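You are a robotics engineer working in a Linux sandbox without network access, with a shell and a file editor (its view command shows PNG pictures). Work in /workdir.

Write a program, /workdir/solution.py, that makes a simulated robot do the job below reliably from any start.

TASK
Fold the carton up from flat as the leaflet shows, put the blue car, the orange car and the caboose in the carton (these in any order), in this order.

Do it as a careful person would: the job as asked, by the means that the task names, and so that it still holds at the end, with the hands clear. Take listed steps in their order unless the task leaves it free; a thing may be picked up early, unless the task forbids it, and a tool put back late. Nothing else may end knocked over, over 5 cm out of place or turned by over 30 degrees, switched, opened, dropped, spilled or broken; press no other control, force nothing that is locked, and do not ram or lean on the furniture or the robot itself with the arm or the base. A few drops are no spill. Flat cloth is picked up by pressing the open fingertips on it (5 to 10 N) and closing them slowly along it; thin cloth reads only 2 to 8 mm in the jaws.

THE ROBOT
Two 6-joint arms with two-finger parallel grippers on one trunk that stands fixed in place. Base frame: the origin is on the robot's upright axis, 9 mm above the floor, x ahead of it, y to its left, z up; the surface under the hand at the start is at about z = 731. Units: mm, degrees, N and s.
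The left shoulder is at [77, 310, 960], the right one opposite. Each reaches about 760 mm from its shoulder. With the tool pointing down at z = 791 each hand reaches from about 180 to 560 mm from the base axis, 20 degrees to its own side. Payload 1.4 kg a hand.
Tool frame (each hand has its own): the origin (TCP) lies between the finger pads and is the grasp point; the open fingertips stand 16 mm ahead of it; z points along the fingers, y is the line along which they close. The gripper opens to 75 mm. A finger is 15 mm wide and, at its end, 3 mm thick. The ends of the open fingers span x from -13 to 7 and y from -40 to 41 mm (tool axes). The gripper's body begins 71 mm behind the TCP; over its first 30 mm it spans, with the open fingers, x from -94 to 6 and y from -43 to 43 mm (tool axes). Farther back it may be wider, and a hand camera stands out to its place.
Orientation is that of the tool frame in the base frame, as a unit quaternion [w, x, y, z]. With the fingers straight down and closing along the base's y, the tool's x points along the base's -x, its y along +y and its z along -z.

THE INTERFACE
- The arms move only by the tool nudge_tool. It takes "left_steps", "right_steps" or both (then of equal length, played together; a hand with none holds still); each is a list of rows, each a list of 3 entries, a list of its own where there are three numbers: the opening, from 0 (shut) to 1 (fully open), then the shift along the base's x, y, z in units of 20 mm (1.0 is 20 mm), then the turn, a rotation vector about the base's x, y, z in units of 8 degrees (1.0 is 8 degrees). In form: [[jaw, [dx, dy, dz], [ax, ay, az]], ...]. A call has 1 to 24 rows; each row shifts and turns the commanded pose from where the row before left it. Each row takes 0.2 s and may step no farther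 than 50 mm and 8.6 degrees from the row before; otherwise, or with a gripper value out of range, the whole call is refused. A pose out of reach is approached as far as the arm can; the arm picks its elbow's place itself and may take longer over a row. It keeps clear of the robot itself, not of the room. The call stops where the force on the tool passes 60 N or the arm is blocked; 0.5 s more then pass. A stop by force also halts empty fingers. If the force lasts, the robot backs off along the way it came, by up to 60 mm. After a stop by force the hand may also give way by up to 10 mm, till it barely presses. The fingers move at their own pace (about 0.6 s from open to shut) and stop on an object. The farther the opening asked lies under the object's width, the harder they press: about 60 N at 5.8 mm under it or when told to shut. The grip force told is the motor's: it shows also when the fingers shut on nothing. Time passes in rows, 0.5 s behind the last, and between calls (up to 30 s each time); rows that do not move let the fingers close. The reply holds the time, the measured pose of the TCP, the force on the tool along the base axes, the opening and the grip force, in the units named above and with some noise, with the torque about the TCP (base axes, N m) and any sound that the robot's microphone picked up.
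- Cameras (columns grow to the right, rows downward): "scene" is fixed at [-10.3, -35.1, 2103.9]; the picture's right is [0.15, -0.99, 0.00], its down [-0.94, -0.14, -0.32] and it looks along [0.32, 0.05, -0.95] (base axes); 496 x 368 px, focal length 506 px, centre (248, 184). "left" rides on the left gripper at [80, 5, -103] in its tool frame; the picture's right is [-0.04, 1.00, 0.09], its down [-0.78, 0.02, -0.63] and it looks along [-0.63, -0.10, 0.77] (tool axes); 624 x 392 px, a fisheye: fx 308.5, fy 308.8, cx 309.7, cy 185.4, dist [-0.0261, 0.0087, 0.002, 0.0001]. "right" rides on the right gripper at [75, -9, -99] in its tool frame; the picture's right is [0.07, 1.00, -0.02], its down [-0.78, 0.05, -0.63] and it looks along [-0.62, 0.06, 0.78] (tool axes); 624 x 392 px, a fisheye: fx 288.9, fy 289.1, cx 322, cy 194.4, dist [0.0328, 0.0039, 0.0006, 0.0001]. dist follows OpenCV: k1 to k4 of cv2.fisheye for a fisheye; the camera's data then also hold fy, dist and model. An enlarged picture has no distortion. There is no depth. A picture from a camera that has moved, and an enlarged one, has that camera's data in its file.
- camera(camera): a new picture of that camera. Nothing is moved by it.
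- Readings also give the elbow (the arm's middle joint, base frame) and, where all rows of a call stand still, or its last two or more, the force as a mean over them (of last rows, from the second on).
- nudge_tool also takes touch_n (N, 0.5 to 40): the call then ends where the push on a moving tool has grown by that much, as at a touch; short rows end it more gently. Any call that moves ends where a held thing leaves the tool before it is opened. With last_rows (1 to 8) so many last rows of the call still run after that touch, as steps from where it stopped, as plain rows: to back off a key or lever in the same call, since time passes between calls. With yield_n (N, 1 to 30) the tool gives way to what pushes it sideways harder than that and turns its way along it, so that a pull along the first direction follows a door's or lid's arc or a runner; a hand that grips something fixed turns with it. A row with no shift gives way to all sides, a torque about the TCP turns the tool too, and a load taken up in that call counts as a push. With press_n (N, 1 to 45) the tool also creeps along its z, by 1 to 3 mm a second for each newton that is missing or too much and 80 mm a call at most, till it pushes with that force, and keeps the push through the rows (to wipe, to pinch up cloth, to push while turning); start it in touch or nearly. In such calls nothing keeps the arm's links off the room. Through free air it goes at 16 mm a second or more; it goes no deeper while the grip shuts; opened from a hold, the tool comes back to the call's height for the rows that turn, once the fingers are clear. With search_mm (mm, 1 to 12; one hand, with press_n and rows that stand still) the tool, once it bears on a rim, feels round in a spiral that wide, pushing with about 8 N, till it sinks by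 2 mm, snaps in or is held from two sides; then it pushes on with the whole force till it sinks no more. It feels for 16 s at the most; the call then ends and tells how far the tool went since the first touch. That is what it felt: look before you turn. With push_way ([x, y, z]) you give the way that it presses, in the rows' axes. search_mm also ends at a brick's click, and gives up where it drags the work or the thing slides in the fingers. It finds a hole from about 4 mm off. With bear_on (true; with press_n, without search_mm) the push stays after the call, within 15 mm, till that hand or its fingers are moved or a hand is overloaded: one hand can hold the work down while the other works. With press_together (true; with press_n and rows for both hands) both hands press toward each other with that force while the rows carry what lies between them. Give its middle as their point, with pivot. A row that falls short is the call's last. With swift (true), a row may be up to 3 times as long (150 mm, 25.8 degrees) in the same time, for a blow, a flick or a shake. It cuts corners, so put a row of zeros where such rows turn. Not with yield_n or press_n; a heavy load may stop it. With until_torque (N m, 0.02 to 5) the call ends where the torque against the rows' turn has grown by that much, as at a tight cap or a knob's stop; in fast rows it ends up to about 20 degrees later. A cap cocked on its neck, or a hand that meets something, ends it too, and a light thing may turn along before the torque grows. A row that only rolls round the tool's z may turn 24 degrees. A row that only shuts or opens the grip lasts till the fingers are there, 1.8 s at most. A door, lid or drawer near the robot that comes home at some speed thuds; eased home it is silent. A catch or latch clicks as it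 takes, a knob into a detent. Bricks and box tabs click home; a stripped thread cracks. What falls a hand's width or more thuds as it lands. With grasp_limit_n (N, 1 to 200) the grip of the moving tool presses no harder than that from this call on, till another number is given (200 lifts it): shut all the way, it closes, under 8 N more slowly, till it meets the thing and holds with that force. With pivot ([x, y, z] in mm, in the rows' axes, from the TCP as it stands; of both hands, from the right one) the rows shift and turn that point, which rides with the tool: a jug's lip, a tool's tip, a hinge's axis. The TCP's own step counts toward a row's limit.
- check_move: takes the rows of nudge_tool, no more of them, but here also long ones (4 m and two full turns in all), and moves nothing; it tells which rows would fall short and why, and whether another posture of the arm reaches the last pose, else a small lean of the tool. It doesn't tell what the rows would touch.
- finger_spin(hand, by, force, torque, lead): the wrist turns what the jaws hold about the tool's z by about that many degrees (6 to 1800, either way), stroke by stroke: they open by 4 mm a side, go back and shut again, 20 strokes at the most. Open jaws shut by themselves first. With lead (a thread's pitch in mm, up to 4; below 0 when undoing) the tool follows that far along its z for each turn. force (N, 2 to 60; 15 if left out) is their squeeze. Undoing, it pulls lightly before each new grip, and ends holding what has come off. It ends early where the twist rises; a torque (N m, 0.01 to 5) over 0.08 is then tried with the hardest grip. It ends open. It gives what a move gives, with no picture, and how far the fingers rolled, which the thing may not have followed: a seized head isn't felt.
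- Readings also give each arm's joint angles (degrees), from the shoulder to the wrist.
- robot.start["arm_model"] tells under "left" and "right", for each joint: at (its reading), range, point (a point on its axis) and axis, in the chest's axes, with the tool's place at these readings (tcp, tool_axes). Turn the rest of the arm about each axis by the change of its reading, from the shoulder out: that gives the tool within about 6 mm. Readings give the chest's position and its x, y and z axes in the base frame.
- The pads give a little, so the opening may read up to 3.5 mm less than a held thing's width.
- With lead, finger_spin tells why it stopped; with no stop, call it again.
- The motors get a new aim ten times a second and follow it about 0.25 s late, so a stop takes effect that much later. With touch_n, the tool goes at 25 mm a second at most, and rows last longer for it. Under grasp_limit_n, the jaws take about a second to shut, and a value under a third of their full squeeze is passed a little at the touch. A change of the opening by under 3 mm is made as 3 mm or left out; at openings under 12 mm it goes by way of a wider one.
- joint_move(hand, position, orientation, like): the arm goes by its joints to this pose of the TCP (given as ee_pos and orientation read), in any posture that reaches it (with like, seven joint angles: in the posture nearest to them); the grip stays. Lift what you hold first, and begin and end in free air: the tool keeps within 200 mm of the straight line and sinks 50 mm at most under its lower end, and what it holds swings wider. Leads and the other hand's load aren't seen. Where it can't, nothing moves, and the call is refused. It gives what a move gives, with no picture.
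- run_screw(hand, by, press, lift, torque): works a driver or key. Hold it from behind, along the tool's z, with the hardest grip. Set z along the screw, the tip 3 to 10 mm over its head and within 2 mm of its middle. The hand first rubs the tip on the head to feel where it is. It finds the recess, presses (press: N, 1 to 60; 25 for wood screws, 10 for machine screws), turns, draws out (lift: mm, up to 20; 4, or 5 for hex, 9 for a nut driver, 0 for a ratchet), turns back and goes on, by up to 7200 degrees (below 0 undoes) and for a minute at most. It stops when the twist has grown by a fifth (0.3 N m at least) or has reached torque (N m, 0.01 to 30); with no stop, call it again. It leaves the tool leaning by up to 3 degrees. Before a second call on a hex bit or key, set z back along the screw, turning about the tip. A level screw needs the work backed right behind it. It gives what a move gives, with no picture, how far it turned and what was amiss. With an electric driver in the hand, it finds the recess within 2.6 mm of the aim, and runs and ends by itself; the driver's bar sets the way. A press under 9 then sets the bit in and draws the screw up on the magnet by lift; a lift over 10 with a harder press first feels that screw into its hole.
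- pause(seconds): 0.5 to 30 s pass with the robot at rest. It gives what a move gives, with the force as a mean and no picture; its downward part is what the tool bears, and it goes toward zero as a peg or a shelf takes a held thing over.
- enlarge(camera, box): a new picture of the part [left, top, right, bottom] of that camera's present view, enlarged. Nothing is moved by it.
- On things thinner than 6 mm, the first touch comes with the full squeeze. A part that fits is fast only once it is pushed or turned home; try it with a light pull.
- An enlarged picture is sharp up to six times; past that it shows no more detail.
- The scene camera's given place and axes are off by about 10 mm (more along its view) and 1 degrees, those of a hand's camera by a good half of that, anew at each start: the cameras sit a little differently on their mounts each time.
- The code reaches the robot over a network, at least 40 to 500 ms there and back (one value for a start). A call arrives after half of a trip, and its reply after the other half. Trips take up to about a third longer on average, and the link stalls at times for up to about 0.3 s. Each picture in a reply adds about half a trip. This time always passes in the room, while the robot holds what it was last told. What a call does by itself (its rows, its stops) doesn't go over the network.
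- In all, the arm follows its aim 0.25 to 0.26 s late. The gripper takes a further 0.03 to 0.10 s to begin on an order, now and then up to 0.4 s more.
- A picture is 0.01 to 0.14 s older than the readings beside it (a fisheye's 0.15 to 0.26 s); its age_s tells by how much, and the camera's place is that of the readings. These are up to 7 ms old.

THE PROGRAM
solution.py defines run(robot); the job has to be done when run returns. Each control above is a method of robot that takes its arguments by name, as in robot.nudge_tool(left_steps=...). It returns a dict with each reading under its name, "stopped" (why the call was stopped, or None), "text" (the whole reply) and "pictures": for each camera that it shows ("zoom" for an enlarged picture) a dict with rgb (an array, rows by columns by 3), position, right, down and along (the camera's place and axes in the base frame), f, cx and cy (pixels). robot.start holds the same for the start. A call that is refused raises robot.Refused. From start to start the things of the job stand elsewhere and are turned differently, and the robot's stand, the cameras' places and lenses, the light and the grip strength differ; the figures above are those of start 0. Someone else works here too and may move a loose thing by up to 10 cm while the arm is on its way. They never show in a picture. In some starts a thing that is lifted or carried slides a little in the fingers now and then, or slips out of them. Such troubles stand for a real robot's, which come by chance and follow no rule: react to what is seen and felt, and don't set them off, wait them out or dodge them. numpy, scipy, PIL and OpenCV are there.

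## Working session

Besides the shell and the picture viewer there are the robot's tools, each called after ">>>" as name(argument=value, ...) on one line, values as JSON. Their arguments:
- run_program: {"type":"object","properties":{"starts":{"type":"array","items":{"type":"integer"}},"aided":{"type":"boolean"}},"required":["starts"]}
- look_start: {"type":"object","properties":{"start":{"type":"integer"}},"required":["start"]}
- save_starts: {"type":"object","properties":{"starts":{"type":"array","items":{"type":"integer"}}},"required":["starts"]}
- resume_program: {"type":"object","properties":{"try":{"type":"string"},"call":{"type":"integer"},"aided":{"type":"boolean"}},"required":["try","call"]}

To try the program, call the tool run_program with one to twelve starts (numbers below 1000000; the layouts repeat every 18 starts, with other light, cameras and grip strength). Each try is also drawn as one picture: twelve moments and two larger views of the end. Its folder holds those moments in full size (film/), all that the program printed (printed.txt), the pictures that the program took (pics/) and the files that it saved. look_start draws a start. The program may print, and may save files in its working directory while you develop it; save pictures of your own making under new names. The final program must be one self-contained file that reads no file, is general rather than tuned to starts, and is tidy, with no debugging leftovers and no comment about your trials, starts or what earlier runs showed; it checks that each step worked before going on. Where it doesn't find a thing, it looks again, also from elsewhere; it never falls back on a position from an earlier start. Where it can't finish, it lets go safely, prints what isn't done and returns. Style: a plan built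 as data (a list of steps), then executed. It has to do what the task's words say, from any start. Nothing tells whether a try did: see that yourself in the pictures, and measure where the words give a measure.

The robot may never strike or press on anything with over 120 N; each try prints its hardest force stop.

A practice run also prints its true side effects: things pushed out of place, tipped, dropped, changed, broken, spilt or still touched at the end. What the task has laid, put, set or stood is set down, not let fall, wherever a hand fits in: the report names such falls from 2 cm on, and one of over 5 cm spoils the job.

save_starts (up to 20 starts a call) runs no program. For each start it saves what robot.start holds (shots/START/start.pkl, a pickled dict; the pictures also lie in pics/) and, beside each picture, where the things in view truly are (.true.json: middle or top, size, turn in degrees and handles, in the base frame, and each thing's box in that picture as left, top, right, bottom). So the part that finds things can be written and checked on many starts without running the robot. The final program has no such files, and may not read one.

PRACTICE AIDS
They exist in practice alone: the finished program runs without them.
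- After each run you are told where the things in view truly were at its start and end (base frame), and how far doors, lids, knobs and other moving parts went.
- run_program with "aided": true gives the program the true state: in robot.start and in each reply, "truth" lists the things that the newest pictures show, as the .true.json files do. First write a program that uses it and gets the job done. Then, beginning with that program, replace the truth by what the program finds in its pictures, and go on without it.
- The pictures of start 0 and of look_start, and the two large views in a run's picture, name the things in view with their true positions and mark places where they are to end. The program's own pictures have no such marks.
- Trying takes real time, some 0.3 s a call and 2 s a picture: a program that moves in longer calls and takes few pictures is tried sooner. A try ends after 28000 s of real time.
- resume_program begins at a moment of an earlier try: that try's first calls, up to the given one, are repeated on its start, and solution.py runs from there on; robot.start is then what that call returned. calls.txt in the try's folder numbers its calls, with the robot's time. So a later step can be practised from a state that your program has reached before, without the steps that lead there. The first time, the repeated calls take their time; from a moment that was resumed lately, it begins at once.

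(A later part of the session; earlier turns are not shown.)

```bash
cd /workdir && ps aux | grep a.py | head; ls -la tmp/o1 tmp/o2; cat src/30_vision.py src/40_carton.py
```

```text
agent    11198  0.0  0.0   4320  2640 ?        S    09:44   0:00 grep a.py
-rw-r--r-- 1 agent agent 0 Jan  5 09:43 tmp/o1
-rw-r--r-- 1 agent agent 0 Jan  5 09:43 tmp/o2
# ---------------------------------------------------------------- pictures

# How white card looks to a camera: the logarithms of its red, green and blue.
PLAIN_CAST = np.full(3, 5.2, np.float32)
GLARE = 247
FINGER_FACES = vec(*product((-8, -14, -20, -26), (-37.5, 37.5), (-25, -32, -40, -48)))


class View:
    """A picture and the lens that took it."""

    def __init__(self, picture):
        self.rgb = np.asarray(picture["rgb"], np.float32)
        axes = np.column_stack([picture["right"], picture["down"], picture["along"]])
        self.told = pose_of(vec(*picture["position"]), turn(turn_vector(axes)))
        self.pose = self.told
        self.focal = vec(picture["f"], picture.get("fy") or picture["f"])
        self.centre = vec(picture["cx"], picture["cy"])
        self.bulge = vec(*picture["dist"]) if picture.get("model") == "fisheye" else None
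        self.size = vec(*self.rgb.shape[1::-1])
        self.hidden = np.zeros(self.rgb.shape[:2], np.uint8)
        self.cast = PLAIN_CAST
        self.hand = self.joints = self.mount = None

    def project(self, points, pose=None):
        local = within(self.pose if pose is None else pose, points)
        if self.bulge is None:
            return self.centre + self.focal * local[..., :2] / np.maximum(local[..., 2:], 1)
        angle = np.arctan2(norm(local[..., :2]), local[..., 2])
        radius = angle * np.polyval(np.r_[self.bulge[::-1], 1], np.minimum(angle, 1.3)**2)
        return self.centre + self.focal * unit(local[..., :2]) * radius[..., None]

    def shows(self, pixels):
        inside = ((pixels > 3) & (pixels < self.size - 4)).all(-1)
        if self.bulge is not None:
            inside &= norm((pixels - self.centre) / self.focal) < 0.98
        return inside & (sample(self.hidden, pixels, cv2.INTER_NEAREST) == 0)

    def open(self):
        return self.shows(np.dstack(np.meshgrid(*map(np.arange, self.size))))

    def cells(self, points):
        """The rows and columns in which points appear; those outside come to lie on the hidden border."""
        column, row = np.moveaxis(np.clip(self.project(points).round(), 0, self.size - 1).astype(int), -1, 0)
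        return row, column

    def hide(self, points, margin):
        """Marks the outline of a convex body as not showing what lies behind it."""
        hull = cv2.convexHull(np.clip(self.project(points), -3000, 3000).astype(np.int32))
        cv2.fillConvexPoly(self.hidden, hull, 1)
        cv2.polylines(self.hidden, [hull], True, 1, 2 * margin + 1)

    def hide_balls(self, centres, radii):
        local = within(self.pose, centres)
        ahead = local[:, 2] > 0.3 * norm(local)
        for centre, radius in zip(centres[ahead], radii[ahead]):
            self.hide(centre + 0.9 * radius * vec(*product((-1, 1), repeat=3)), 2)

    def take_white(self, points):
        """Takes the colour cast and brightness from points on plain card; the grey fingers help out where it glares."""
        pixels = self.project(points)
        colours = np.log(sample(self.rgb, pixels)[self.shows(pixels)] + 6)
        if len(colours) > 10:
            self.cast = np.median(colours[colours.min(1) >= np.median(colours.min(1))], 0)
        glares = self.cast > np.log(GLARE + 6)
        if self.hand and glares.any():
            grey = np.median(np.log(sample(blurred(self.rgb, 3), self.project(FINGER_FACES, self.mount)) + 10), 0)
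            gain = (self.cast - grey)[~glares | glares.all()].mean()
            self.cast = np.where(glares, np.maximum(self.cast, grey + gain), self.cast)

    def colours(self, blur, floor=6):
        """The logarithms of red, green and blue, as compared with white card; one that glares counts as the strongest."""
        rgb = blurred(self.rgb, blur)
        colours = np.log(rgb + floor) - self.cast
        return np.moveaxis(np.where(rgb > GLARE, colours.max(2, keepdims=True), colours), -1, 0)

    def paleness(self):
        """High on well-lit card; low on the mat, the table, the cars and the robot's hands."""
        return np.log(self.rgb.min(2) + 20)

    def whiteness(self):
        """Like paleness, but also for card in the shade; it needs the colour cast."""
        colours = self.colours(0.6, 12)
        return 0.9 * np.tanh(colours.min(0) / 0.9) - 1.5 * np.ptp(colours, axis=0)


def blurred(image, sigma):
    return cv2.GaussianBlur(image, (0, 0), sigma)


def sample(image, pixels, method=cv2.INTER_LINEAR):
    grid = pixels.reshape(-1, pixels.shape[-2], 2).astype(np.float32)
    values = cv2.remap(image, grid, None, method, borderMode=cv2.BORDER_REPLICATE)
    return values.reshape(pixels.shape[:-1] + image.shape[2:])


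def edge_frames(view, points, tangents, pose=None):
    """Pixels of edge points, with the edge's direction and its right-hand normal there."""
    pixels = view.project(points, pose)
    along = unit(view.project(points + tangents, pose) - pixels)
    return pixels, along, along[..., ::-1] * (-1, 1)


def snap_to_edges(view, image, points, tangents, pose, reach):
    """Where pale turns to dark within reach pixels of each outline point."""
    blur = np.clip(reach / 7, 0.7, 2)
    pixels, along, normals = edge_frames(view, points, tangents, pose)
    steps = np.arange(-reach - 1, reach + 1.01, 0.25)
    lines = pixels[:, None] + steps[:, None] * normals[:, None]
    pale = blurred(image, blur)
    profile = np.mean([sample(pale, lines + k * along[:, None], cv2.INTER_CUBIC) for k in (-1.5, 0, 1.5)], 0)
    drop = profile[:, :-8] - profile[:, 8:]
    best = drop.argmax(1)
    found = pixels + steps[best + 4, None] * normals
    good = (drop.max(1) > 0.1 / blur) & (best > 0) & (best < drop.shape[1] - 1)
    return found, normals, good & view.shows(pixels) & view.shows(found)


def robust_fit(misses, values, spread, tolerance):
    """Values, each within about its spread of zero, that make most of the misses (in pixels) small."""
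    first = misses(values)
    slopes = np.column_stack([misses(values + 0.01 * axis) - first for axis in np.eye(len(values))]) / 0.01
    step = np.zeros(len(values))
    for _ in range(6):
        weighted = slopes.T * 0.5 / (1 + ((first + slopes @ step) / tolerance)**2)
        step = -np.linalg.solve(weighted @ slopes + np.diag(spread**-2.0), weighted @ first + values / spread**2)
    return values + step


def fit_camera(view, points, tangents, pose, reaches):
    """The camera's pose that lays an outline on the picture's edges, its covariance and the share that fits."""
    change = np.zeros(6)
    for reach in reaches:
        found, normals, good = snap_to_edges(view, view.paleness(), points, tangents, nudged(pose, change), reach)

        def misses(trial):
            off = (view.project(points[good], nudged(pose, trial)) - found[good]) * normals[good]
            return np.r_[off.sum(1), trial / (50, 50, 50, 15, 15, 15)]

        fit = least_squares(misses, change, loss="cauchy", f_scale=max(0.4, reach / 5))
        change = fit.x
    pose = nudged(pose, change)
    share = (np.abs(fit.fun[:-6]) < 1).sum() / max(view.shows(view.project(points, pose)).sum(), 100)
    return pose, np.linalg.inv(fit.jac.T @ fit.jac + 1e-6 * np.eye(6)), share


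def find_fingertips(views, expected):
    """Pixels of the two open fingertips: the peaks of what stays dark in all pictures of a hand."""
    pale = np.max([view.rgb.min(2) / np.percentile(view.rgb.min(2), 92) for view in views], 0)
    tips, half, zoom = [], 32, 4
    for pixel in expected:
        steps = np.arange(-half, half, 1 / zoom)
        patch = sample(blurred(pale, 0.6), pixel + np.dstack(np.meshgrid(steps, steps)))
        dark = patch < (np.percentile(patch, 0.5) + np.percentile(patch, 60)) / 2
        _, labels = cv2.connectedComponents(dark.astype(np.uint8))
        rooted = labels[-1][labels[-1] > 0]
        if not len(rooted):
            return None
        rows, columns = np.nonzero(labels == np.bincount(rooted).argmax())
        peak = rows < rows.min() + 2.5 * zoom
        if rows.min() == 0 or np.ptp(columns[peak]) > 14 * zoom:
            return None
        tips.append(pixel - half + vec(columns[peak].mean(), rows.min()) / zoom)
    return np.array(tips)


def greenness(view):
    """About 1 on the cutting mat and 0 elsewhere."""
    red, green, blue = view.colours(1)
    return np.clip((green - red - 0.08) / 0.14, 0, 1) * (green > blue - 0.08)


def match_outline(views, images, frame, outline, span, yaws, cell):
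    """The level pose near a frame at which the images are high inside an outline and low around it."""
    edge = int((norm(outline).max() + 8 * cell) / cell)
    half = edge + int(span / cell)
    x, y = np.meshgrid(*[np.arange(-half, half + 1) * cell] * 2)
    ground = carry(frame, np.dstack([x, y, 0 * x]))
    total = np.zeros(x.shape, np.float32)
    for view, image in zip(views, images):
        pixels = view.project(ground)
        seen = view.shows(pixels).astype(np.float32)
        flat = sample(image.astype(np.float32), pixels) * seen
        around = blurred(flat, 3) / (blurred(seen, 3) + 1e-3)
        total += np.tanh((flat - around) * 6) * seen
    found = []
    for yaw in yaws:
        shape = np.zeros((2 * edge + 1,) * 2, np.uint8)
        corners = outline @ turn(Z, yaw)[:2, :2].T / cell + edge
        cv2.fillPoly(shape, [np.round(corners * 16).astype(np.int32)], 255, cv2.LINE_AA, 4)
        shape = shape.astype(np.float32)
        shape -= blurred(shape, 3)
        _, score, _, place = cv2.minMaxLoc(cv2.matchTemplate(total, shape / np.abs(shape).sum(), cv2.TM_CCORR))
        found.append((score, *((vec(*place) + edge - half) * cell), 0, yaw))
    score, *place = max(found)
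    return frame @ level_pose(*place), score


# ---------------------------------------------------------------- the carton

CARD = 3.0
WALL_HINGE, WALL_EDGE = 81.5, 142.6
EAR_HINGE = 107.3
SIDE_HINGE, TOP_HINGE, INNER_HINGE, SIDE_EDGE = 110.8, 171.9, 178.5, 236.9
WALL_HEIGHT = WALL_EDGE - WALL_HINGE
UPRIGHT, CURLED, ROLLED = 87.0, 70.0, 160.0
INSIDE = vec(80, 102.7)
BOARD_HALF = vec(155, 400)
BOARD_THICKNESS = 9.0

# A panel is named by its kind and by the signs of x and y where it lies on the blank.
Panel = namedtuple("Panel", "kind x y")
FLOOR = Panel("floor", 0, 0)
WALLS = [Panel("wall", x, 0) for x in (-1, 1)]
EARS = [Panel("ear", x, y) for y in (1, -1) for x in (-1, 1)]
OUTERS = [Panel("outer", 0, y) for y in (-1, 1)]
INNERS = [Panel("inner", 0, y) for y in (1, -1)]
PANELS = [FLOOR] + WALLS + EARS + OUTERS + INNERS + [Panel("top", 0, y) for y in (1, -1)]
OUTLINES = {
    "floor": [(81.5, -110.8), (81.5, 110.8), (-81.5, 110.8), (-81.5, -110.8)],
    "wall": [(81.5, -107.3), (142.6, -107.3), (142.6, 107.3), (81.5, 107.3)],
    "ear": [(140.3, 107.3), (136.9, 159), (125, 184.3), (89, 184.3), (85, 180), (85, 107.3)],
    "outer": [(83, 110.8), (83, 171.9), (-83, 171.9), (-83, 110.8)],
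    "top": [(79.4, 171.9), (79.1, 178.5), (-79.1, 178.5), (-79.4, 171.9)],
    "inner": [(79.1, 178.5), (75.8, 236.9), (-75.8, 236.9), (-79.1, 178.5)],
}
CREASE, SLIT, CUT, SLOT = range(4)
# The edges of the panels on a quarter of the flat blank, with the card on their left.
EDGES = {
    "floor": [(SLOT, (28, 106.7), (58, 106.7)), (SLOT, (58, 101.9), (28, 101.9))],
    "wall": [(CUT, (142.6, 0), (142.6, 105)), (CREASE, (140, 107.3), (84, 107.3)), (CREASE, (81.5, 107), (81.5, 0))],
    "ear": [(CUT, (140.1, 112), (137.1, 156)), (CUT, (135.5, 162), (126.4, 181)), (CUT, (122, 184.3), (91, 184.3)),
            (SLIT, (85, 178), (85, 112))],
    "outer": [(SLIT, (83, 114), (83, 170)), (CREASE, (83, 171.9), (0, 171.9)), (CREASE, (0, 110.8), (83, 110.8))],
    "top": [(CREASE, (0, 171.9), (79, 171.9)), (CREASE, (79, 178.5), (0, 178.5))],
    "inner": [(CUT, (79.1, 180), (75.9, 234)), (CUT, (74, 236.9), (61, 236.9)), (CUT, (55, 240), (31, 240)),
              (CUT, (24, 236.9), (0, 236.9))],
}


def along(start, end, spacing):
    count = max(1, round(norm(end - start) / spacing))
    return start + np.outer((np.arange(count) + 0.5) / count, end - start)


def rim_table():
    """Points along the edges of both faces of each panel (face 1 is the inside), as they lie on the flat blank."""
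    rows = []
    for number, panel in enumerate(PANELS):
        mirrors = [[sign] if sign else [1, -1] for sign in (panel.x, panel.y, 0)]
        for (kind, *ends), x, y, face in product(EDGES[panel.kind], *mirrors):
            start, end = (vec(*corner, CARD * (face > 0)) * (x, y, 1) for corner in ends)
            rows += [(number, kind, face, point, unit(end - start) * x * y * face) for point in along(start, end, 6)]
    return np.rec.array(rows, [("panel", int), ("kind", int), ("face", int), ("point", float, 3), ("tangent", float, 3)])


RIMS = rim_table()
BLANK_RIMS = RIMS[(RIMS.kind >= CUT) & (RIMS.face > 0)]


def blank_shape():
    quarter = vec((142.6, 107.3), (136.9, 159), (125, 184.3), (79, 184.3), (75.8, 236.9))
    half = np.vstack([quarter, quarter[::-1] * (-1, 1)])
    return np.vstack([half, -half])


def hinged(outward, distance, angle):
    """Folds what lies beyond a crease upwards."""
    pivot = outward * distance + CARD / 2 * Z
    rotation = axis_turns(int(outward[0] != 0), np.radians(angle) * (outward[1] - outward[0]))
    return pose_of(pivot - rotation @ pivot, rotation)


def panel_pose(panel, folds):
    """Takes a panel from its place on the flat blank to where the folds put it."""
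    x, y = panel.x * X, panel.y * Y
    if panel.kind == "wall":
        return hinged(x, WALL_HINGE, folds[panel])
    if panel.kind == "ear":
        return panel_pose(Panel("wall", panel.x, 0), folds) @ hinged(y, EAR_HINGE, folds[panel])
    if panel.kind == "outer":
        return hinged(y, SIDE_HINGE, folds[panel])
    if panel.kind == "top":
        return panel_pose(Panel("outer", 0, panel.y), folds) @ hinged(y, TOP_HINGE, folds[Panel("inner", 0, panel.y)] / 2)
    if panel.kind == "inner":
        return panel_pose(Panel("top", 0, panel.y), folds) @ hinged(y, INNER_HINGE, folds[panel] / 2)
    return np.eye(4)


def flat_corners(panel, height=CARD / 2):
    return np.array([(x * (panel.x or 1), y * (panel.y or 1), height) for x, y in OUTLINES[panel.kind]])


def rim_points(panels, folds):
    """Points along the rims of panels, in the carton's frame."""
    rims = []
    for panel in panels:
        corners = carry(panel_pose(panel, folds), flat_corners(panel))
        rims += [along(start, end, 9) for start, end in zip(corners, corners[1:])]
    return np.vstack(rims)


def with_ears(wall):
    return [wall] + [ear for ear in EARS if ear.x == wall.x]


def side_flap(panel):
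    return [Panel("outer", 0, panel.y), Panel("inner", 0, panel.y)]


def whole_side(panel):
    return side_flap(panel) + [ear for ear in EARS if ear.y == panel.y]


def is_rolled(inner, folds):
    return folds[inner] > ROLLED and folds[side_flap(inner)[0]] > 70


def facing(panel):
    """The carton's frame turned so that x leads from this wall towards the middle."""
    return level_pose(0, 0, 0, np.degrees(np.arctan2(-panel.y, -panel.x)))


def sprung_back(angle):
    """Where a crease comes to rest after it was bent this far."""
    return max(0.0, 0.53 * angle - 2.5)


def crease_torque(angle, rest, length):
    """N mm that bend a crease of this length from its rest to the angle."""
    return 0.021 * length * (angle - max(rest, sprung_back(angle)))
```

```bash
cd /workdir && cat src/45_tracking.py src/47_cars.py
```

```text
# ---------------------------------------------------------------- following the carton in pictures

FLAT_BOUNDS = np.array([(flat_corners(panel).min(0), flat_corners(panel).max(0)) for panel in PANELS])[:, :, None, :2]
ROLLED_IN = np.array([panel.kind in ("floor", "ear", "inner") for panel in PANELS])[RIMS.panel]
FOLD_RANGES = {"wall": range(0, 97, 3), "ear": range(-12, 112, 4), "outer": range(0, 94, 6), "inner": range(0, 181, 6)}


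def panel_poses(folds):
    return np.array([panel_pose(panel, folds) for panel in PANELS])


def folded(rims, poses):
    """The places, directions and face normals of rim points on the folded carton."""
    rotations, shifts = poses[rims.panel, :3, :3], poses[rims.panel, :3, 3]
    points, tangents = (np.einsum("nij,nj->ni", rotations, vectors) for vectors in (rims.point, rims.tangent))
    return points + shifts, tangents, rotations[..., 2] * rims.face[:, None]


def first_card(eye, targets, poses, own):
    """How far along each line from the eye to a target (which is at 1) it meets a panel other than its own."""
    eyes, ends = ((points - poses[:, None, :3, 3]) @ poses[:, :3, :3] for points in (eye, targets))
    shares = (CARD / 2 - eyes[..., 2]) / (ends[..., 2] - eyes[..., 2] + 1e-9)
    spots = (eyes + shares[..., None] * (ends - eyes))[..., :2]
    hits = ((spots > FLAT_BOUNDS[:, 0] - 1) & (spots < FLAT_BOUNDS[:, 1] + 1)).all(-1) & (shares > 0)
    hits[own, np.arange(len(own))] = False
    return np.where(hits, shares, np.inf).min(0)


def showing_rims(eye, folds):
    """The rim points that an eye in the carton's frame sees as an edge from card to something darker."""
    poses = panel_poses(folds)
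    points, tangents, normals = folded(RIMS, poses)
    sight = unit(eye - points)
    aside = np.cross(tangents, sight)
    turned = (sight * normals).sum(1) > 0.12
    flutes = (RIMS.kind > CREASE) & ((sight * np.cross(tangents, normals)).sum(1) > 0.35)
    slot = RIMS.kind == SLOT
    likely = (turned | flutes & ~slot & (points[:, 2] > 15)) & (norm(aside) > 0.4)
    for inner in INNERS:
        if is_rolled(inner, folds):
            likely &= ~(ROLLED_IN & (RIMS.point[:, 1] * inner.y > 0))
    rims, places, aside = RIMS[likely], points[likely], unit(aside[likely])
    in_view = first_card(eye, places - aside + 4 * sight[likely], poses, rims.panel) > 1
    card_left, card_right = (np.isfinite(first_card(eye, places + k * aside, poses, rims.panel)) for k in (-5, 5))
    showing = in_view & (turned[likely] | card_left) & ((flutes | slot)[likely] | ~card_right)
    return rims[showing], places[showing], tangents[likely][showing]


class Edges:
    """A picture's edges from card to something darker, sorted by the way they face."""

    def __init__(self, view):
        self.view, self.image = view, view.whiteness()
        slopes = [cv2.Sobel(blurred(self.image, 0.7), -1, *order) / -8 for order in ((1, 0), (0, 1))]
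        crests = cv2.Canny(*[np.int16(1000 * slope) for slope in slopes], 45, 90, L2gradient=True) > 0
        heading = np.arctan2(slopes[1], slopes[0])
        self.distances = np.array([
            cv2.distanceTransform(np.uint8(~(crests & (np.cos(heading - k * np.pi / 4) > 0.78))), cv2.DIST_L2, 3)
            for k in range(8)])
        self.open = view.open()

    def nearness(self, points, normals, sigma):
        """1 where a point falls on an edge that faces its way, 0 far from one, NaN where it is hidden."""
        row, column = self.view.cells(points)
        heading = np.round(np.arctan2(normals[..., 1], normals[..., 0]) * 4 / np.pi).astype(int) % 8
        return np.where(self.open[row, column], np.exp(-(self.distances[heading, row, column] / sigma)**2 / 2), np.nan)

    def expected(self, carton, folds):
        """The rims that should show, their places in the carton's frame, and the way they face in the picture."""
        rims, points, tangents = showing_rims(within(carton, self.view.pose[:3, 3]), folds)
        return rims, points, edge_frames(self.view, points, tangents, np.linalg.inv(carton) @ self.view.pose)[2]

    def tally(self, carton, folds, sigma):
        """For each panel, how much edge is found and how much should show; rims that overlap count once."""
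        rims, points, normals = self.expected(carton, folds)
        fits = self.nearness(carry(carton, points), normals, sigma)
        seen = np.isfinite(fits)
        pixels = self.view.project(carry(carton, points[seen]))
        weights = 1 / np.exp(-cdist(pixels, pixels, "sqeuclidean") / 18).sum(1)
        return np.array([np.bincount(rims.panel[seen], amounts, len(PANELS)) for amounts in (weights * fits[seen], weights)])

    def search(self, carton, folds, span, swing, step):
        """The best place of the carton within span mm and swing degrees, and the evidence for it."""
        _, points, normals = self.expected(carton, folds)
        offsets, thin = np.arange(-span, span + 1, step), 1 + step // 4
        shifts, found = vec(*product(offsets, offsets, [0])), []
        for yaw in np.arange(-swing, swing + 0.1, step / 2):
            places = carry(carton, points[::thin] @ turn(Z, yaw).T + shifts[:, None])
            scores = thin * np.nansum(self.nearness(places, normals[::thin], 1.5 + step / 2) - 0.4, -1) - norm(shifts) / 20
            found.append((scores.max(), *shifts[scores.argmax()], yaw))
        score, *place = max(found)
        return score, carton @ level_pose(*place)


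class Match:
    """Lays the folded carton on a set of pictures; each hand may be a little off where it is thought to be."""

    def __init__(self, views, carton, folds):
        self.pictures = list(map(Edges, views))
        self.carton, self.folds = carton, dict(folds)
        self.tools = [view.hand.true_pose(view.joints) for view in views]
        self.mounts = [np.linalg.inv(tool) @ view.hand.camera_pose(view) for tool, view in zip(self.tools, views)]
        self.set_slips(np.zeros((len(views), 6)))

    def set_slips(self, slips):
        self.slips = slips
        for picture, tool, mount, slip in zip(self.pictures, self.tools, self.mounts, slips):
            picture.view.pose = nudged(tool, slip) @ mount

    def tally(self, folds, sigma, panels=PANELS):
        amounts = sum(picture.tally(self.carton, folds, sigma) for picture in self.pictures)
        return amounts[:, list(map(PANELS.index, panels))].sum(1)

    def share(self, panels=PANELS):
        """The share of the edges that should show and do."""
        found, due = self.tally(self.folds, 2, panels)
        return found / max(due, 12)

    def evidence(self):
        found, due = self.tally(self.folds, 2)
        return found - due / 2

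    def place(self, wide):
        self.set_slips(0 * self.slips)
        if wide:
            self.carton = max((picture.search(self.carton, self.folds, 128, 40, 8) for picture in self.pictures), key=first_of)[1]
        places = [picture.search(self.carton, self.folds, 21, 6, 3)[1] for picture in self.pictures]
        self.carton = nudged(places[0], np.mean([change_between(places[0], place) for place in places], 0))
        self.set_slips(np.array([change_between(tool, self.carton @ np.linalg.inv(place) @ tool)
                                 for tool, place in zip(self.tools, places)]))

    def scan(self, panels):
        """Tries all angles of these creases, coarsely and then finely."""
        expected = vec(*[self.folds[panel] for panel in panels])

        def ranked(choices, sigma):
            def score(angles):
                found, due = self.tally({**self.folds, **dict(zip(panels, angles))}, sigma)
                return found - due / 2 - min(norm(angles - expected) / 8, 8 if expected[-1] > ROLLED else 2)
            return sorted(choices, key=score, reverse=True)

        choices = vec(*product(*[FOLD_RANGES[panel.kind] for panel in panels]))
        if len(panels) > 1:
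            at_rest = (choices[:, 0] > 70) | (choices[:, 1] < 135)
            choices = choices[at_rest & (norm(choices - expected) < (25 if self.share(panels) > 0.8 else np.inf))]
        if panels[0] in WALLS and self.held_square():
            choices = choices[choices[:, 0] > 70]
        coarse = ranked(choices, 5)[:2]
        steps = vec(*product((0, -2, 2, -4, 4), repeat=len(panels)))
        self.folds.update(zip(panels, ranked(np.vstack([angles + steps for angles in [expected, *coarse]]), 2.5)[0]))

    def refine(self, reaches, leeway):
        """Fits the carton's place and folds (known to about leeway mm and degrees) and the hands' slips to the edges."""
        self.folds.update(self.held_square())
        start, angles = self.carton, vec(*self.folds.values())
        play = [0.3 if panel in self.held_square() else leeway for panel in self.folds]
        spread = np.r_[leeway, leeway, leeway / 3, play, np.tile((4, 4, 3, 0.7, 0.7, 0.7), len(self.pictures))]
        values = np.r_[np.zeros(3 + len(angles)), self.slips.ravel()]

        def adopt(trial):
            self.carton = start @ level_pose(*trial[:2], 0, trial[2])
            self.folds = dict(zip(self.folds, angles + trial[3:3 + len(angles)]))
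            self.set_slips(trial[3 + len(angles):].reshape(-1, 6))
            return self.carton @ panel_poses(self.folds)

        def misses(trial):
            poses = adopt(trial)
            return np.concatenate([((view.project(folded(rims, poses)[0]) - found) * normals).sum(1)
                                   for view, rims, found, normals in pairs])

        for reach in reaches:
            pairs, poses = [], adopt(values)
            for picture in self.pictures:
                view, rims = picture.view, picture.expected(self.carton, self.folds)[0]
                found, normals, good = snap_to_edges(view, picture.image, *folded(rims, poses)[:2], view.pose, reach)
                pairs.append((view, rims[good], found[good], normals[good]))
            values = robust_fit(misses, values, spread, max(0.7, reach / 3))
        adopt(values)

    def held_square(self):
        """The creases that the rolled side walls hold at their final angles."""
        rolled = [inner for inner in INNERS if is_rolled(inner, self.folds)]
        panels = sum(map(whole_side, rolled), WALLS if len(rolled) == 2 else [])
        return {panel: 179.0 if panel in INNERS else 89.5 for panel in panels}

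    def measure(self, wide):
        self.place(wide)
        self.refine((8, 4), 5)
        for _ in range(3):
            before = dict(self.folds)
            for panels in [[panel] for panel in WALLS + EARS if panel not in self.held_square()] + list(map(side_flap, OUTERS)):
                self.scan(panels)
            self.refine((6, 3, 2), 10)
            if max(abs(self.folds[panel] - before[panel]) for panel in before) < 8:
                break


# ---------------------------------------------------------------- the cars

# The overall size, the lengths of roof and body, the height of the eaves, and the width of the walkway on the roof.
Model = namedtuple("Model", "size roof body eaves walkway")
MODELS = {
    "blue car": Model(vec(152, 36, 46), 143, 143, 43, 6),
    "orange car": Model(vec(152, 36, 48), 143, 143, 45, 6),
    "caboose": Model(vec(137, 36, 50), 131, 108, 38, 0),
}
UNDERFRAME = 11.0
NEARBY = vec(0, -1, 1, -2, 2)
# A level box round a car, x along its length; roll is 0 on its wheels and 90 or -90 on its side.
Car = namedtuple("Car", "pose size roll", defaults=[0])


def beside(car, points):
    """How far points lie outside a car, as seen from above."""
    return box_distance(within(car.pose, points)[..., :2], -car.size[:2] / 2, car.size[:2] / 2)


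def footprint(car):
    """Points that fill a car's outline, at half its height."""
    return carry(car.pose, vec(*product(np.linspace(-0.5, 0.5, 9), np.linspace(-0.5, 0.5, 5), [0])) * car.size)


def past_cars(view, cars):
    """The same picture with these cars, and the one in its hand, marked as hiding what lies behind them."""
    masked, load = copy(view), view.hand.load
    masked.hidden = view.hidden.copy()
    for car in [*cars] + ([load._replace(pose=view.hand.pose @ load.pose)] if load else []):
        corners = carry(car.pose, vec(*product((-0.5, 0.5), repeat=3)) * car.size)
        if (within(view.pose, corners)[:, 2] > 10).all():
            masked.hide(corners, 1)
    return masked


def ramp(values, none, full):
    return np.clip((values - none) / (full - none), 0, 1)


def car_paints(view, name, card):
    """How well each pixel suits the car's own colour and its grey roof (from -1 to 1), and whether it is in view.

    Shaded card is as grey as a roof, so grey tells little within the outline of the card points.
    """
    outside = copy(view)
    outside.hidden = 0 * view.hidden
    outside.hide(card, 0)
    red, green, blue = view.colours(0.8)
    redder, bluer = red - green, blue - green
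    colour = {
        "blue car": ramp(bluer, 0.15, 0.3) * ramp(redder, -0.05, -0.2),
        "orange car": ramp(redder, 0.27, 0.38) * ramp(bluer + redder / 2, -0.04, -0.16),
        "caboose": ramp(redder, 0.4, 0.6) * ramp(redder + bluer, 0.1, 0.3)}[name]
    neutral = ramp(np.hypot(redder - 0.02, bluer + 0.05), 0.21, 0.12)
    grey = neutral * ramp(green, -0.25, -0.42) * ramp(green, -2.1, -1.7) * (1 - 0.6 * outside.hidden)
    foreign = (1 - cv2.dilate(colour, np.ones((5, 5)))) * (1 - neutral) * ramp(np.max([red, green, blue], 0), -1.8, -1.3)
    return np.array([colour - 0.7 * foreign - 0.2 * neutral, 0.8 * grey - foreign - 0.2, np.ones_like(grey)]) * view.open()


def car_skin(model):
    """Points on a car's roof, sides and ends, their normals times their weights, and which of them are grey."""
    half, skin = model.size[1] / 2 - 0.7, []
    heights, across = np.linspace(UNDERFRAME + 2.5, model.eaves - 2.5, 5), np.linspace(2.5 - half, half - 2.5, 7)
    for x, y in product(np.linspace(3 - model.roof / 2, model.roof / 2 - 3, 20), across):
        walkway = abs(y) < model.walkway / 2
        skin.append((x, y, model.eaves + 1.5, 0, 0, 3 if walkway else 1, not walkway))
    for sign, z in product((1, -1), heights):
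        skin += [(x, sign * half, z, 0, sign, 0, 0) for x in np.linspace(3 - model.body / 2, model.body / 2 - 3, 20)]
        skin += [(sign * model.body / 2, y, z, sign, 0, 0, 0) for y in across]
    skin = np.array(skin, float)
    return skin[:, :3] - model.size * Z / 2, skin[:, 3:6], skin[:, 6].astype(int)


class CarSearch:
    """Looks for one car in a set of pictures. A guess is x and y on the board, yaw, roll and scale."""

    def __init__(self, name, views, space):
        self.model, self.space = MODELS[name], space
        self.views = [past_cars(view, space.without([name]).cars.values()) for view in views]
        self.paints = [car_paints(view, name, carry(space.carton, rim_points(PANELS, space.folds))) for view in self.views]
        self.skin = car_skin(self.model)

    def boxes(self, guesses):
        """The poses and sizes of the guessed cars, each borne by what lies under its two trucks."""
        space, sizes = self.space, np.where(guesses[:, 3:4] == 0, self.model.size, self.model.size[[0, 2, 1]]) * guesses[:, 4:]
        feet, turns = guesses[:, :3] * (1, 1, 0), axis_turns(2, np.radians(guesses[:, 2]))
        off_board = np.mean([(np.abs(feet + end * turns[..., 0])[:, :2] > BOARD_HALF).any(1) for end in (-50, 50)], 0)
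        in_carton = (np.abs(within(space.carton, carry(space.board, feet))[:, :2]) < INSIDE).all(1)
        heights = np.where(in_carton, CARD, -BOARD_THICKNESS * off_board) + sizes[:, 2] / 2
        return space.board @ pose_of(feet + np.outer(heights, Z), turns), sizes

    def car_at(self, guess):
        (pose,), (size,) = self.boxes(guess[None])
        return Car(pose, size, guess[3])

    def scores(self, guesses, thin=1):
        """For each guess, the evidence for it, how much of the car's own colour shows, and how much of the car is in view."""
        points, normals, grey = (values[::thin] for values in self.skin)
        poses = self.boxes(guesses)[0]
        turns = (poses[:, :3, :3] @ axis_turns(0, np.radians(guesses[:, 3]))).transpose(0, 2, 1)
        scales, sums = guesses[:, None, 4:], 0
        points, normals = scales * points @ turns + poses[:, None, :3, 3], scales**2 * normals @ turns
        for view, paints in zip(self.views, self.paints):
            sight, cells = view.pose[:3, 3] - points, view.cells(points)
            weights = np.maximum((sight * normals).sum(-1), 0) * view.focal[0] / (sight**2).sum(-1)
            fits = paints[(grey, *cells)]
            sums += (weights * [fits, np.maximum(fits, 0) * (1 - grey), paints[2][cells]]).sum(-1)
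        return sums

    def best_near(self, guess, *steps, thin=1):
        changes = vec(*product(*steps))
        changes = changes[abs(guess[4] + changes[:, 4] - 1) < 0.11]
        scores = self.scores(guess + changes, thin)[0] - norm(changes) / 10 / thin
        return scores.max(), guess + changes[scores.argmax()]

    def hot_spots(self):
        """The places on and around the board over which the pictures show most of the car's colour."""
        places = np.stack(np.meshgrid(np.arange(-230, 291, 5), np.arange(-560, 561, 5), [30]), -1)[:, :, 0]
        points = carry(self.space.board, places)
        heat = blurred(sum(np.maximum(paints[0], 0)[view.cells(points)] for view, paints in zip(self.views, self.paints)), 4)
        least = max(heat.max() / 4, 0.01)
        for _ in range(4):
            if heat.max() > least:
                spot = places.reshape(-1, 3)[heat.argmax()]
                heat[norm(places - spot) < 80] = 0
                yield spot[:2]

    def find(self):
        coarse, found = range(-48, 49, 8), []
        for spot, roll in product(self.hot_spots(), (0, 90, -90)):
            _, guess = self.best_near(vec(*spot, 90, roll, 1), coarse, coarse, range(-90, 90, 10), [0], [0], thin=4)
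            for steps in np.outer((6, 3, 1.5, 0.8), NEARBY):
                score, guess = self.best_near(guess, steps, steps, steps, [0], [0] if self.model.walkway else steps[:3] / 100)
            if score > 20 and self.scores(guess[None])[1] > 4:
                found.append((score - 8 * (roll != 0), guess))
        return self.car_at(max(found, key=first_of)[1]) if found else None

    def follow(self, car):
        """The car as it now shows near its last place; None if that place is in view and the car has left it."""
        place = np.linalg.inv(self.space.board) @ car.pose
        guess = vec(*place[:2, 3], yaw_of(place), car.roll, np.clip(car.size[0] / self.model.size[0], 0.9, 1.1))
        due = self.scores(guess[None])[2, 0]
        if due < 60:
            return car
        for steps in np.outer((4, 1.5, 0.6), NEARBY):
            score, guess = self.best_near(guess, steps, steps, steps, [0], [0])
        DBG3(self, score, due, self.car_at(guess), car)
        return self.car_at(guess) if score > 0.05 * due else None
```

```bash
cd /workdir && cat src/50_space.py src/60_eyes.py
```

```text
# ---------------------------------------------------------------- room to move

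BEAM = vec(-200, -440, 0), vec(165, 440, 861)
TRUNK = vec(-200, -190, 0), vec(70, 190, 2000)
FINGER_COUNT = 2 * len(FINGER_BALLS)
HAND_COUNT = FINGER_COUNT + len(HAND_BALLS)
HEADROOM = 65.0


class Space:
    """What is known of the things on the table, and how much room they leave the arms."""

    def __init__(self, carton, board):
        self.carton, self.board = carton, board
        self.folds = {panel: 0.0 for panel in WALLS + EARS + OUTERS + INNERS}
        self.cars = {}
        self.random, self.restlessness = np.random.default_rng(0), 0.0

    def without(self, names):
        """The same space with these cars left out."""
        rest = copy(self)
        rest.cars = {name: car for name, car in self.cars.items() if name not in names}
        return rest

    def packed(self):
        """The names of the cars that lie within the carton's walls."""
        return [name for name, car in self.cars.items() if (np.abs(within(self.carton, car.pose[:3, 3])[:2]) < INSIDE).all()]

    def move_carton(self, pose):
        """The carton now lies at this pose, and what is in it has gone along."""
        change = pose @ np.linalg.inv(self.carton)
        self.cars.update({name: self.cars[name]._replace(pose=change @ self.cars[name].pose) for name in self.packed()})
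        self.carton = pose

    def standing(self, without=()):
        """Points on the rims of the panels that have left the mat."""
        points = rim_points([panel for panel in self.folds if panel not in without], self.folds)
        return carry(self.carton, points[points[:, 2] > 20])

    def margins(self, hand, ways, card=()):
        """The mm left before a joint's end, the robot's body, the room, each car and the card, at each waypoint."""
        jaws = [w.jaw for w in ways]
        gaps = []
        for posture in hand.postures(ways)[1:]:
            centres, radii = arm_balls(posture, jaws, hand.side)
            gaps.append(np.degrees(np.minimum(posture - JOINT_LOW, JOINT_HIGH - posture)) * (3, 3, 1, 3, 3, 3))
            gaps += [box_distance(centres, *box) - radii for box in (BEAM, TRUNK)]
        for side in (1, -1):
            gaps.append((norm(centres - SHOULDER * (1, side, 1)) - radii - 75)[:, :HAND_COUNT + 2])
        gaps = [gap - hand.wariness for gap in gaps]
        x, y, z = np.moveaxis(within(self.board, centres), -1, 0)
        leaflet = np.maximum(np.maximum((178 - x) * cos(30) + z * sin(30), z - 285), np.abs(y) - 270)
        gaps += [leaflet - radii, 545 - np.abs(y) - radii, (z - radii - 5)[:, FINGER_COUNT:]]
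        for car in self.cars.values():
            gaps.append(box_distance(within(car.pose, centres), -car.size / 2, car.size / 2) - radii)
        if len(card):
            nearest = cdist(centres[:, :HAND_COUNT].reshape(-1, 3), card).min(1)
            gaps.append(nearest.reshape(len(ways), -1) - radii[:HAND_COUNT])
        return np.array([gap.min(1) for gap in gaps])

    def rank(self, options, card=(), enough=15.0):
        """The options that have room, best first: their cost grows as the room gets tight."""
        ranked = []
        for hand in {option.hand for option in options}:
            own = [option for option in options if option.hand is hand]
            margins = self.margins(hand, [w for option in own for w in option.ways], card).min(0)
            least = np.minimum.reduceat(margins, np.cumsum([0] + [len(option.ways) for option in own[:-1]]))
            extras = 40 * np.maximum(0, 1 - least / enough)**2 + self.random.uniform(0, self.restlessness, len(own))
            ranked += [option._replace(cost=option.cost + extra) for option, extra, room in zip(own, extras, least) if room > 0]
        return sorted(ranked, key=lambda option: option.cost)

    def raised(self, hand, low):
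        """Waypoints at travelling height over the given one, drawn aside as far as the reach needs; best first."""
        top = max([self.board[2, 3] + 60, *self.standing()[:, 2]])
        rise = max(0.0, top + HEADROOM + 30 * bool(hand.load) - low.pose[2, 3])
        inward = unit((SHOULDER * (1, hand.side, 1) - low.pose[:3, 3]) * (1, 1, 0))
        options = []
        for pull, away, tip in product((0, 20, -20, 45, -45, 80, 120), (0, 50), (0, 10, 20, 35)):
            shift = rise * Z + pull * inward + away * hand.side * Y
            pose = nudged(low.pose, np.r_[shift, tip * np.cross(Z, inward)])
            options.append(Option(abs(pull) / 2 + away / 6 + tip, hand, [Way(pose, low.jaw)]))
        return [option.ways[0] for option in self.rank(options)]


# One way of doing a thing: what speaks against it, who does it, its waypoints, and what else was chosen.
Option = namedtuple("Option", "cost hand ways choice", defaults=[None])


def cost_of(option):
    return option.cost


def best(options):
    if not options:
        raise NoRoom("the hands have no room for it")
    return min(options, key=cost_of)


def swept(hand, ways):
    """Balls that fill the arm at these waypoints, where it is commanded to be and where it is."""
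    centres, radii = arm_balls(np.vstack(hand.postures(ways)[1:]), [w.jaw for w in ways] * 2, hand.side)
    return centres.reshape(2, -1, 3), np.tile(radii + hand.wariness / 2, len(ways))


def ball_gaps(first, second):
    """The room to spare between each ball of one arm and the other arm."""
    return np.min([(cdist(a, b) - second[1]).min(1) for a, b in zip(first[0], second[0])], 0) - first[1] - 12


def gap_between(first, second):
    return ball_gaps(first, second).min()


def joint_path(hand, first, last):
    """Waypoints along the straight line between two postures."""
    ends = hand.solve([first, last])[0]
    count = int(np.degrees(np.abs(ends[1] - ends[0]).max()) / 12) + 2
    return [Way(hand.true_pose(joints), last.jaw) for joints in np.linspace(*ends, count)[1:-1]] + [last]


def line_path(first, last):
    count = int(norm(last.pose[:3, 3] - first.pose[:3, 3]) / 35) + 2
    return [Way(pose, last.jaw) for pose in poses_between(first.pose, last.pose, count)[1:]]


class Mover:
    """Takes the hands from place to place through free air."""

    def __init__(self, rig, space):
        self.rig, self.space = rig, space

    def routes(self, hand, goal, other=None):
        """Free ways to the goal, the shortest first; they keep clear of the other hand if that is given."""
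        space, ends = self.space, [hand.here, goal]
        card, balls = space.standing(), other and swept(other, [other.here])
        tightest = np.minimum(2, space.margins(hand, ends).min(1) - 2)
        closest = other and min(0, gap_between(swept(hand, ends), balls) - 2)

        def free(path, high):
            if (space.margins(hand, path).min(1) < tightest).any() or len(card) and space.margins(hand, high, card)[-1].min() < -3:
                return False
            return not other or gap_between(swept(hand, path), balls) > closest

        direct = line_path(hand.here, goal)
        short = len(direct) < 3 and norm(change_between(hand.pose, goal.pose)[3:]) < 45
        if (short or hand.load) and free(direct, direct):
            yield direct
        detours = [[]] + [[Way(pose_of(vec(x, hand.side * y, 960), downward()), goal.jaw)]
                          for y, x in product((120, 220, 320), (360, 300))]
        starts, stops = (space.raised(hand, end) or [end] for end in ends)
        for stride, detour in product((1, 7), detours):
            for start, stop in product(starts[::stride][:2], stops[::stride][:2]):
                corners = [start, *detour, stop]
                across = [w for pair in zip(corners, corners[1:]) for w in joint_path(hand, *pair)]
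                path = line_path(hand.here, start) + across + line_path(stop, goal)
                if free(path, across):
                    yield path
                    break

    def go(self, hand, goal):
        """Takes the first way to the goal that the robot itself allows; tells whether there was one."""
        for path in self.routes(hand, goal, self.rig.other(hand)):
            if self.rig.allows(hand, path):
                self.rig.move(hand, *path)
                return True
        return False

    def withdraw(self, hand, balls=None):
        """Takes the hand back to its own side, clear of the given balls; tells whether there was a way."""
        rests = [Option(abs(y - 340) / 10 + abs(x - 290) / 10, hand, [Way(pose_of(vec(x, hand.side * y, 950), downward()), hand.jaw)])
                 for x, y in product((230, 290, 340), range(180, 501, 40))]
        clear = [rest for rest in self.space.rank(rests) if balls is None or gap_between(swept(hand, rest.ways), balls) > 10]
        return any(self.go(hand, rest.ways[0]) for rest in clear[::3])

    def travel(self, hand, ways, other_stays=False):
        """Goes to the first waypoint, with the other hand clear of the way there and of those that follow."""
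        other = self.rig.other(hand)
        for _ in range(4):
            clear = other_stays or gap_between(swept(hand, ways), swept(other, [other.here])) > 5
            if clear and self.go(hand, ways[0]):
                return
            needed = swept(hand, ways + next(self.routes(hand, ways[0]), []))
            if not (not other_stays and self.withdraw(other, needed) or self.withdraw(hand)):
                break
        hand.wariness += 6
        raise Trouble("no free way for the %s hand" % hand.name)

    def back_off(self):
        """Both hands stop pressing, let go and rise clear of the work."""
        low = [hand for hand in self.rig.hands if hand.pose[2, 3] < self.space.board[2, 3] + 110]
        for rise, opening in ((5, 0), (0, 16), (80, 0)):
            for hand in low:
                jaw = min(hand.width + opening, FULL_JAW) if opening else hand.jaw
                with suppress(Trouble):
                    self.rig.move(hand, *[shifted(hand.here, rise * Z)._replace(jaw=jaw)] * 2, step=15)

# ---------------------------------------------------------------- looking

TABLE_MIDDLE = level_pose(400, 50, 750, 0)
FINGERTIPS = vec((6.8, 39.8, 15.7), (6.8, -39.8, 15.7))
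# A camera's pose in the frame of the flat blank, as fitted to one of its pictures.
Sighting = namedtuple("Sighting", "view pose covariance")


def sight_blank(view, guess, span, yaws):
    """The sighting of the flat blank in a picture, in a list that is empty if it doesn't show."""
    image = 0.4 * (blurred(view.paleness(), 0.7) - greenness(view))
    carton, _ = match_outline([view], [image], guess, blank_shape(), span, yaws, 5)
    reaches = (4, 3, 2) if view.bulge is None else (14, 10, 6, 3, 2)
    pose, covariance, share = fit_camera(view, BLANK_RIMS.point, BLANK_RIMS.tangent, np.linalg.inv(carton) @ view.pose, reaches)
    return [Sighting(view, pose, covariance)] if share > (0.5 if view.bulge is None else 0.75) else []


class Eyes:
    """Finds the things, and learns from the flat blank how far each arm's readings are off."""

    def __init__(self, rig, space, mover):
        self.rig, self.space, self.mover = rig, space, mover
        self.lenses = {hand: rig.hand_view(hand) for hand in rig.hands}
        self.folds_seen = dict(space.folds)
        self.in_doubt = False

    def viewpoints(self, hand, targets, distances=(220, 340), aside=-np.inf):
        """Poses, at least so far to the hand's own side, from which its camera sees much of the target points."""
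        lens, options = self.lenses[hand], []
        for _ in range(500 if aside < 0 else 2500):
            yaw, ahead, left, distance, right, up = self.space.random.uniform(
                (-100, -25, -25, distances[0], -0.6, -0.1), (100, 35, 25, distances[1], 0.6, 0.5))
            pose = pose_of(np.zeros(3), downward(yaw, ahead, left))
            pose[:3, 3] = targets.mean(0) - carry(pose @ lens.mount, distance * unit(vec(right, -up, 1)))
            camera = pose @ lens.mount
            if pose[2, 3] < self.space.board[2, 3] + 70 or hand.side * (pose[1, 3] - targets[:, 1].mean()) < aside:
                continue
            lines = np.linspace(targets, camera[:3, 3], 8)
            free = (box_distance(lines, *BEAM) > -10).all(0)
            share = (lens.shows(lens.project(targets, camera)) & free).mean()
            steepness = unit(camera[:3, 3] - targets.mean(0))[2]
            options.append(Option(100 * (1 - share) + 60 * (1 - steepness), hand, [Way(pose, FULL_JAW)], share))
        ranked = self.space.rank(options, self.space.standing(), enough=50)
        if not ranked:
            raise Trouble("the %s hand has no place to look from" % hand.name)
        return ranked

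    def go_to_best(self, options, extra_costs):
        """Takes a hand to the best of these viewpoints to which there is a way."""
        for k in np.argsort(extra_costs + list(map(cost_of, options)))[:4]:
            with suppress(Trouble):
                return self.mover.travel(options[k].hand, options[k].ways)

    def go_apart(self, options, taken, axes):
        """Goes to a viewpoint that is near at hand but, along the axes, far from those taken; gives the camera's place."""
        hand, poses = options[0].hand, np.array([option.ways[0].pose for option in options])
        mount = self.lenses[hand].mount
        apart = sum(np.minimum(norm(((poses @ mount)[:, :3, 3] - other) @ axes), 130) for other in taken)
        self.go_to_best(options, 8 * norm(inverse(poses, hand.side) - hand.joints) - apart / 7)
        return (hand.pose @ mount)[:3, 3]

    def steady_view(self, hand):
        self.rig.move(hand, *[hand.goal] * 3)
        return self.rig.hand_view(hand)

    def look_round(self, hand, targets, distances, shunned=(), axes=np.eye(3)):
        """Two pictures of the target points, from places that lie apart along the axes."""
        options, taken, views = self.viewpoints(hand, targets, distances)[:120], list(shunned), []
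        for _ in range(2):
            taken.append(self.go_apart(options, taken, axes))
            views.append(self.steady_view(hand))
        return views

    def find_board(self, views):
        plain = carry(self.space.carton, np.array(list(product(range(-100, 101, 20), range(-140, 141, 20), [CARD]))))
        for view in views:
            view.take_white(plain)
        mat, images = vec((1, 1), (-1, 1), (-1, -1), (1, -1)) * (BOARD_HALF - 5), list(map(greenness, views))
        rough, _ = match_outline(views, images, self.space.carton, mat, 110, np.arange(-30, 31, 1.5), 5)
        self.space.board, _ = match_outline(views, images, rough, mat, 30, np.arange(-2, 2.1, 0.4), 2.5)

    def calibrate(self, sightings):
        """Fits the blank's place and both arms' errors to the sightings of each hand."""
        tips = {}
        for hand, own in sightings.items():
            if len(own) > 1:
                views = [sighting.view for sighting in own]
                tips[hand] = find_fingertips(views, views[0].project(FINGERTIPS, views[0].mount))

        def misses(values):
            to_blank, result = np.linalg.inv(level_pose(*values[:4])), []
            for hand, errors in zip(self.rig.hands, np.split(values[4:], 2)):
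                result.append((errors - Hand.USUAL_ERRORS) / Hand.ERROR_SPREAD)
                for view, pose, covariance in sightings[hand]:
                    spread = np.linalg.cholesky(covariance + np.diag([0.6] * 3 + [0.15] * 3)**2)
                    result.append(np.linalg.solve(spread, change_between(pose, to_blank @ hand.camera_pose(view, errors))))
                if tips.get(hand) is not None:
                    seen = view.project(FINGERTIPS, nudged(view.mount, errors[Hand.MOUNT]))
                    result.append(2 * (seen - tips[hand]).ravel())
            return np.concatenate(result)

        place = np.r_[self.space.carton[:3, 3], yaw_of(self.space.carton)]
        values = least_squares(misses, np.r_[place, self.rig.left.errors, self.rig.right.errors]).x
        self.space.carton = level_pose(*values[:4])
        self.rig.left.errors, self.rig.right.errors = np.split(values[4:], 2)

    def gather_sightings(self, hand, count, span, yaws):
        """Looks at the flat blank in postures as unlike each other as can be."""
        options = self.viewpoints(hand, carry(self.space.carton, BLANK_RIMS.point[::5]))[:60]
        postures = hand.solve([option.ways[0] for option in options])[0]
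        visited, found = [hand.joints], []
        while len(found) < count and len(visited) < 9:
            self.go_to_best(options, -60 * cdist(postures, visited, w=(3, 3, 3, 2, 2, 0.5)).min(1))
            visited.append(hand.joints)
            found += sight_blank(self.steady_view(hand), self.space.carton, span, yaws)
        return found

    def take_stock(self, sightings, overhead):
        """Sets the blank's and the board's place, the arms' errors and the cameras' colour casts."""
        self.calibrate(sightings)
        every = sum(sightings.values(), overhead)
        for sighting in every:
            sighting.view.pose = self.space.carton @ sighting.pose
        if every:
            self.find_board([sighting.view for sighting in every])
        for hand, own in sightings.items():
            hand.cast = np.median([sighting.view.cast for sighting in own] or [PLAIN_CAST], 0)

    def survey(self):
        """Finds the flat blank, the board and the cars."""
        space, anywhere, nearby = self.space, (230, range(-48, 49, 3)), (130, range(-21, 22, 3))
        overhead = sight_blank(self.rig.scene_view(), TABLE_MIDDLE, *anywhere)
        for view, pose, _ in overhead:
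            seen = view.told @ np.linalg.inv(pose)
            space.carton = level_pose(*seen[:2, 3], TABLE_MIDDLE[2, 3], yaw_of(seen))
        sightings = {hand: sight_blank(view, TABLE_MIDDLE, *anywhere) for hand, view in self.lenses.items()}
        self.take_stock(sightings, overhead)
        for search in (nearby, anywhere):
            for hand, own in sightings.items():
                if len(own) < 4:
                    own += self.gather_sightings(hand, 6 - len(own), *search)
            self.take_stock(sightings, overhead)
            if min(map(len, sightings.values())) >= 4:
                return self.find_cars(list(MODELS))
        raise Trouble("the flat carton can't be made out")

    def find_cars(self, names):
        """Searches both ends of the board, and then its middle and the table round it, till the cars are found."""
        space, views = self.space, []
        for name in names:
            space.cars.pop(name, None)
        for xs, ys in (((-140, 170), (240, 470)), ((-160, 170), (0, 240)), ((-220, 0), (150, 520)), ((0, 240), (150, 520))):
            for hand in self.rig.hands:
                if missing := [name for name in names if name not in space.cars]:
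                    area = vec(*product(np.linspace(*xs, 6), hand.side * np.linspace(*ys, 5), [25]))
                    views += self.look_round(hand, carry(space.board, area), (270, 380))
                    space.cars.update({name: car for name in missing if (car := CarSearch(name, views, space).find())})

    def locate_car(self, name):
        """Measures a car from close by; if it isn't where it was last seen, searches for it first."""
        space = self.space
        for search in (name not in space.cars, True):
            if search:
                self.find_cars([name])
            if car := space.cars.get(name):
                hand = self.rig.left if car.pose[1, 3] > 0 else self.rig.right
                views = self.look_round(hand, footprint(car), (200, 280), [car.pose[:3, 3]], car.pose[:3, 1:2])
                if car := CarSearch(name, views, space).find():
                    space.cars[name] = car
                    return car
        raise Trouble("the %s can't be found" % name)

    def apparent_car(self, hand, name):
        """Where a car lies for the hand that hovers over it."""
        car = CarSearch(name, [self.steady_view(hand)], self.space).follow(self.space.cars[name])
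        if not car or norm(car.pose[:3, 3] - self.space.cars[name].pose[:3, 3]) > 11:
            raise Trouble("the %s isn't where it was" % name)
        return car

    def step_back(self):
        """Each hand goes to its own side of the carton; gives what their cameras then see."""
        space, taken = self.space, []
        targets = carry(space.carton, rim_points(space.folds, space.folds)[::4])
        for hand in self.rig.hands:
            taken.append(self.go_apart(self.viewpoints(hand, targets, (250, 350), 120)[:120], taken, space.carton[:3, :1]))
        return [self.rig.hand_view(self.rig.left), self.steady_view(self.rig.right)]

    def inspect(self):
        """Finds where the carton lies and how far each crease is folded; gives the pictures that show it."""
        space, views, shade = self.space, [], 0.1 * bool(self.space.packed())
        for enough in (0.82 - shade, 0.7 - shade, 0.55):
            views = views[-2:] + self.step_back()
            matches = []
            for wide, folds in product((False, True), (space.folds, self.folds_seen)):
                matches.append(Match([past_cars(view, space.cars.values()) for view in views], space.carton, folds))
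                matches[-1].measure(wide)
                match = max(matches, key=Match.evidence)
                if match.share() + shade > (0.89 if len(matches) == 1 else 0.75):
                    break
            DBG4(match, len(matches))
            if match.share() > enough:
                space.move_carton(match.carton)
                space.folds, self.folds_seen = match.folds, dict(match.folds)
                for view, picture in zip(views, match.pictures):
                    view.pose = picture.view.pose
                return views
        raise Trouble("the carton can't be made out")

    def look_over(self):
        """Measures the carton, and looks for any car that the same pictures miss at its place."""
        space, views = self.space, self.inspect()
        for name, car in list(space.cars.items()):
            seen, inside = CarSearch(name, views, space).follow(car), name in space.packed()
            if not seen:
                with suppress(Trouble):
                    seen = self.locate_car(name)
            if inside:
                space.cars[name] = seen or car

    def apparent_carton(self, hand, held):
        """Where the carton lies for this hand, now that it is close: that takes out the errors of this posture."""
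        match = Match([past_cars(self.steady_view(hand), self.space.cars.values())], self.space.carton, self.space.folds)
        match.refine((12, 8, 4, 2), 2)
        DBG2(match, hand)
        self.in_doubt = match.share() < 0.5 and not held and not self.in_doubt
        if self.in_doubt:
            raise Trouble("the carton isn't where it was")
        if match.share() < 0.65:
            return self.space.carton
        return hand.pose @ np.linalg.inv(nudged(hand.pose, match.slips[0])) @ match.carton
```

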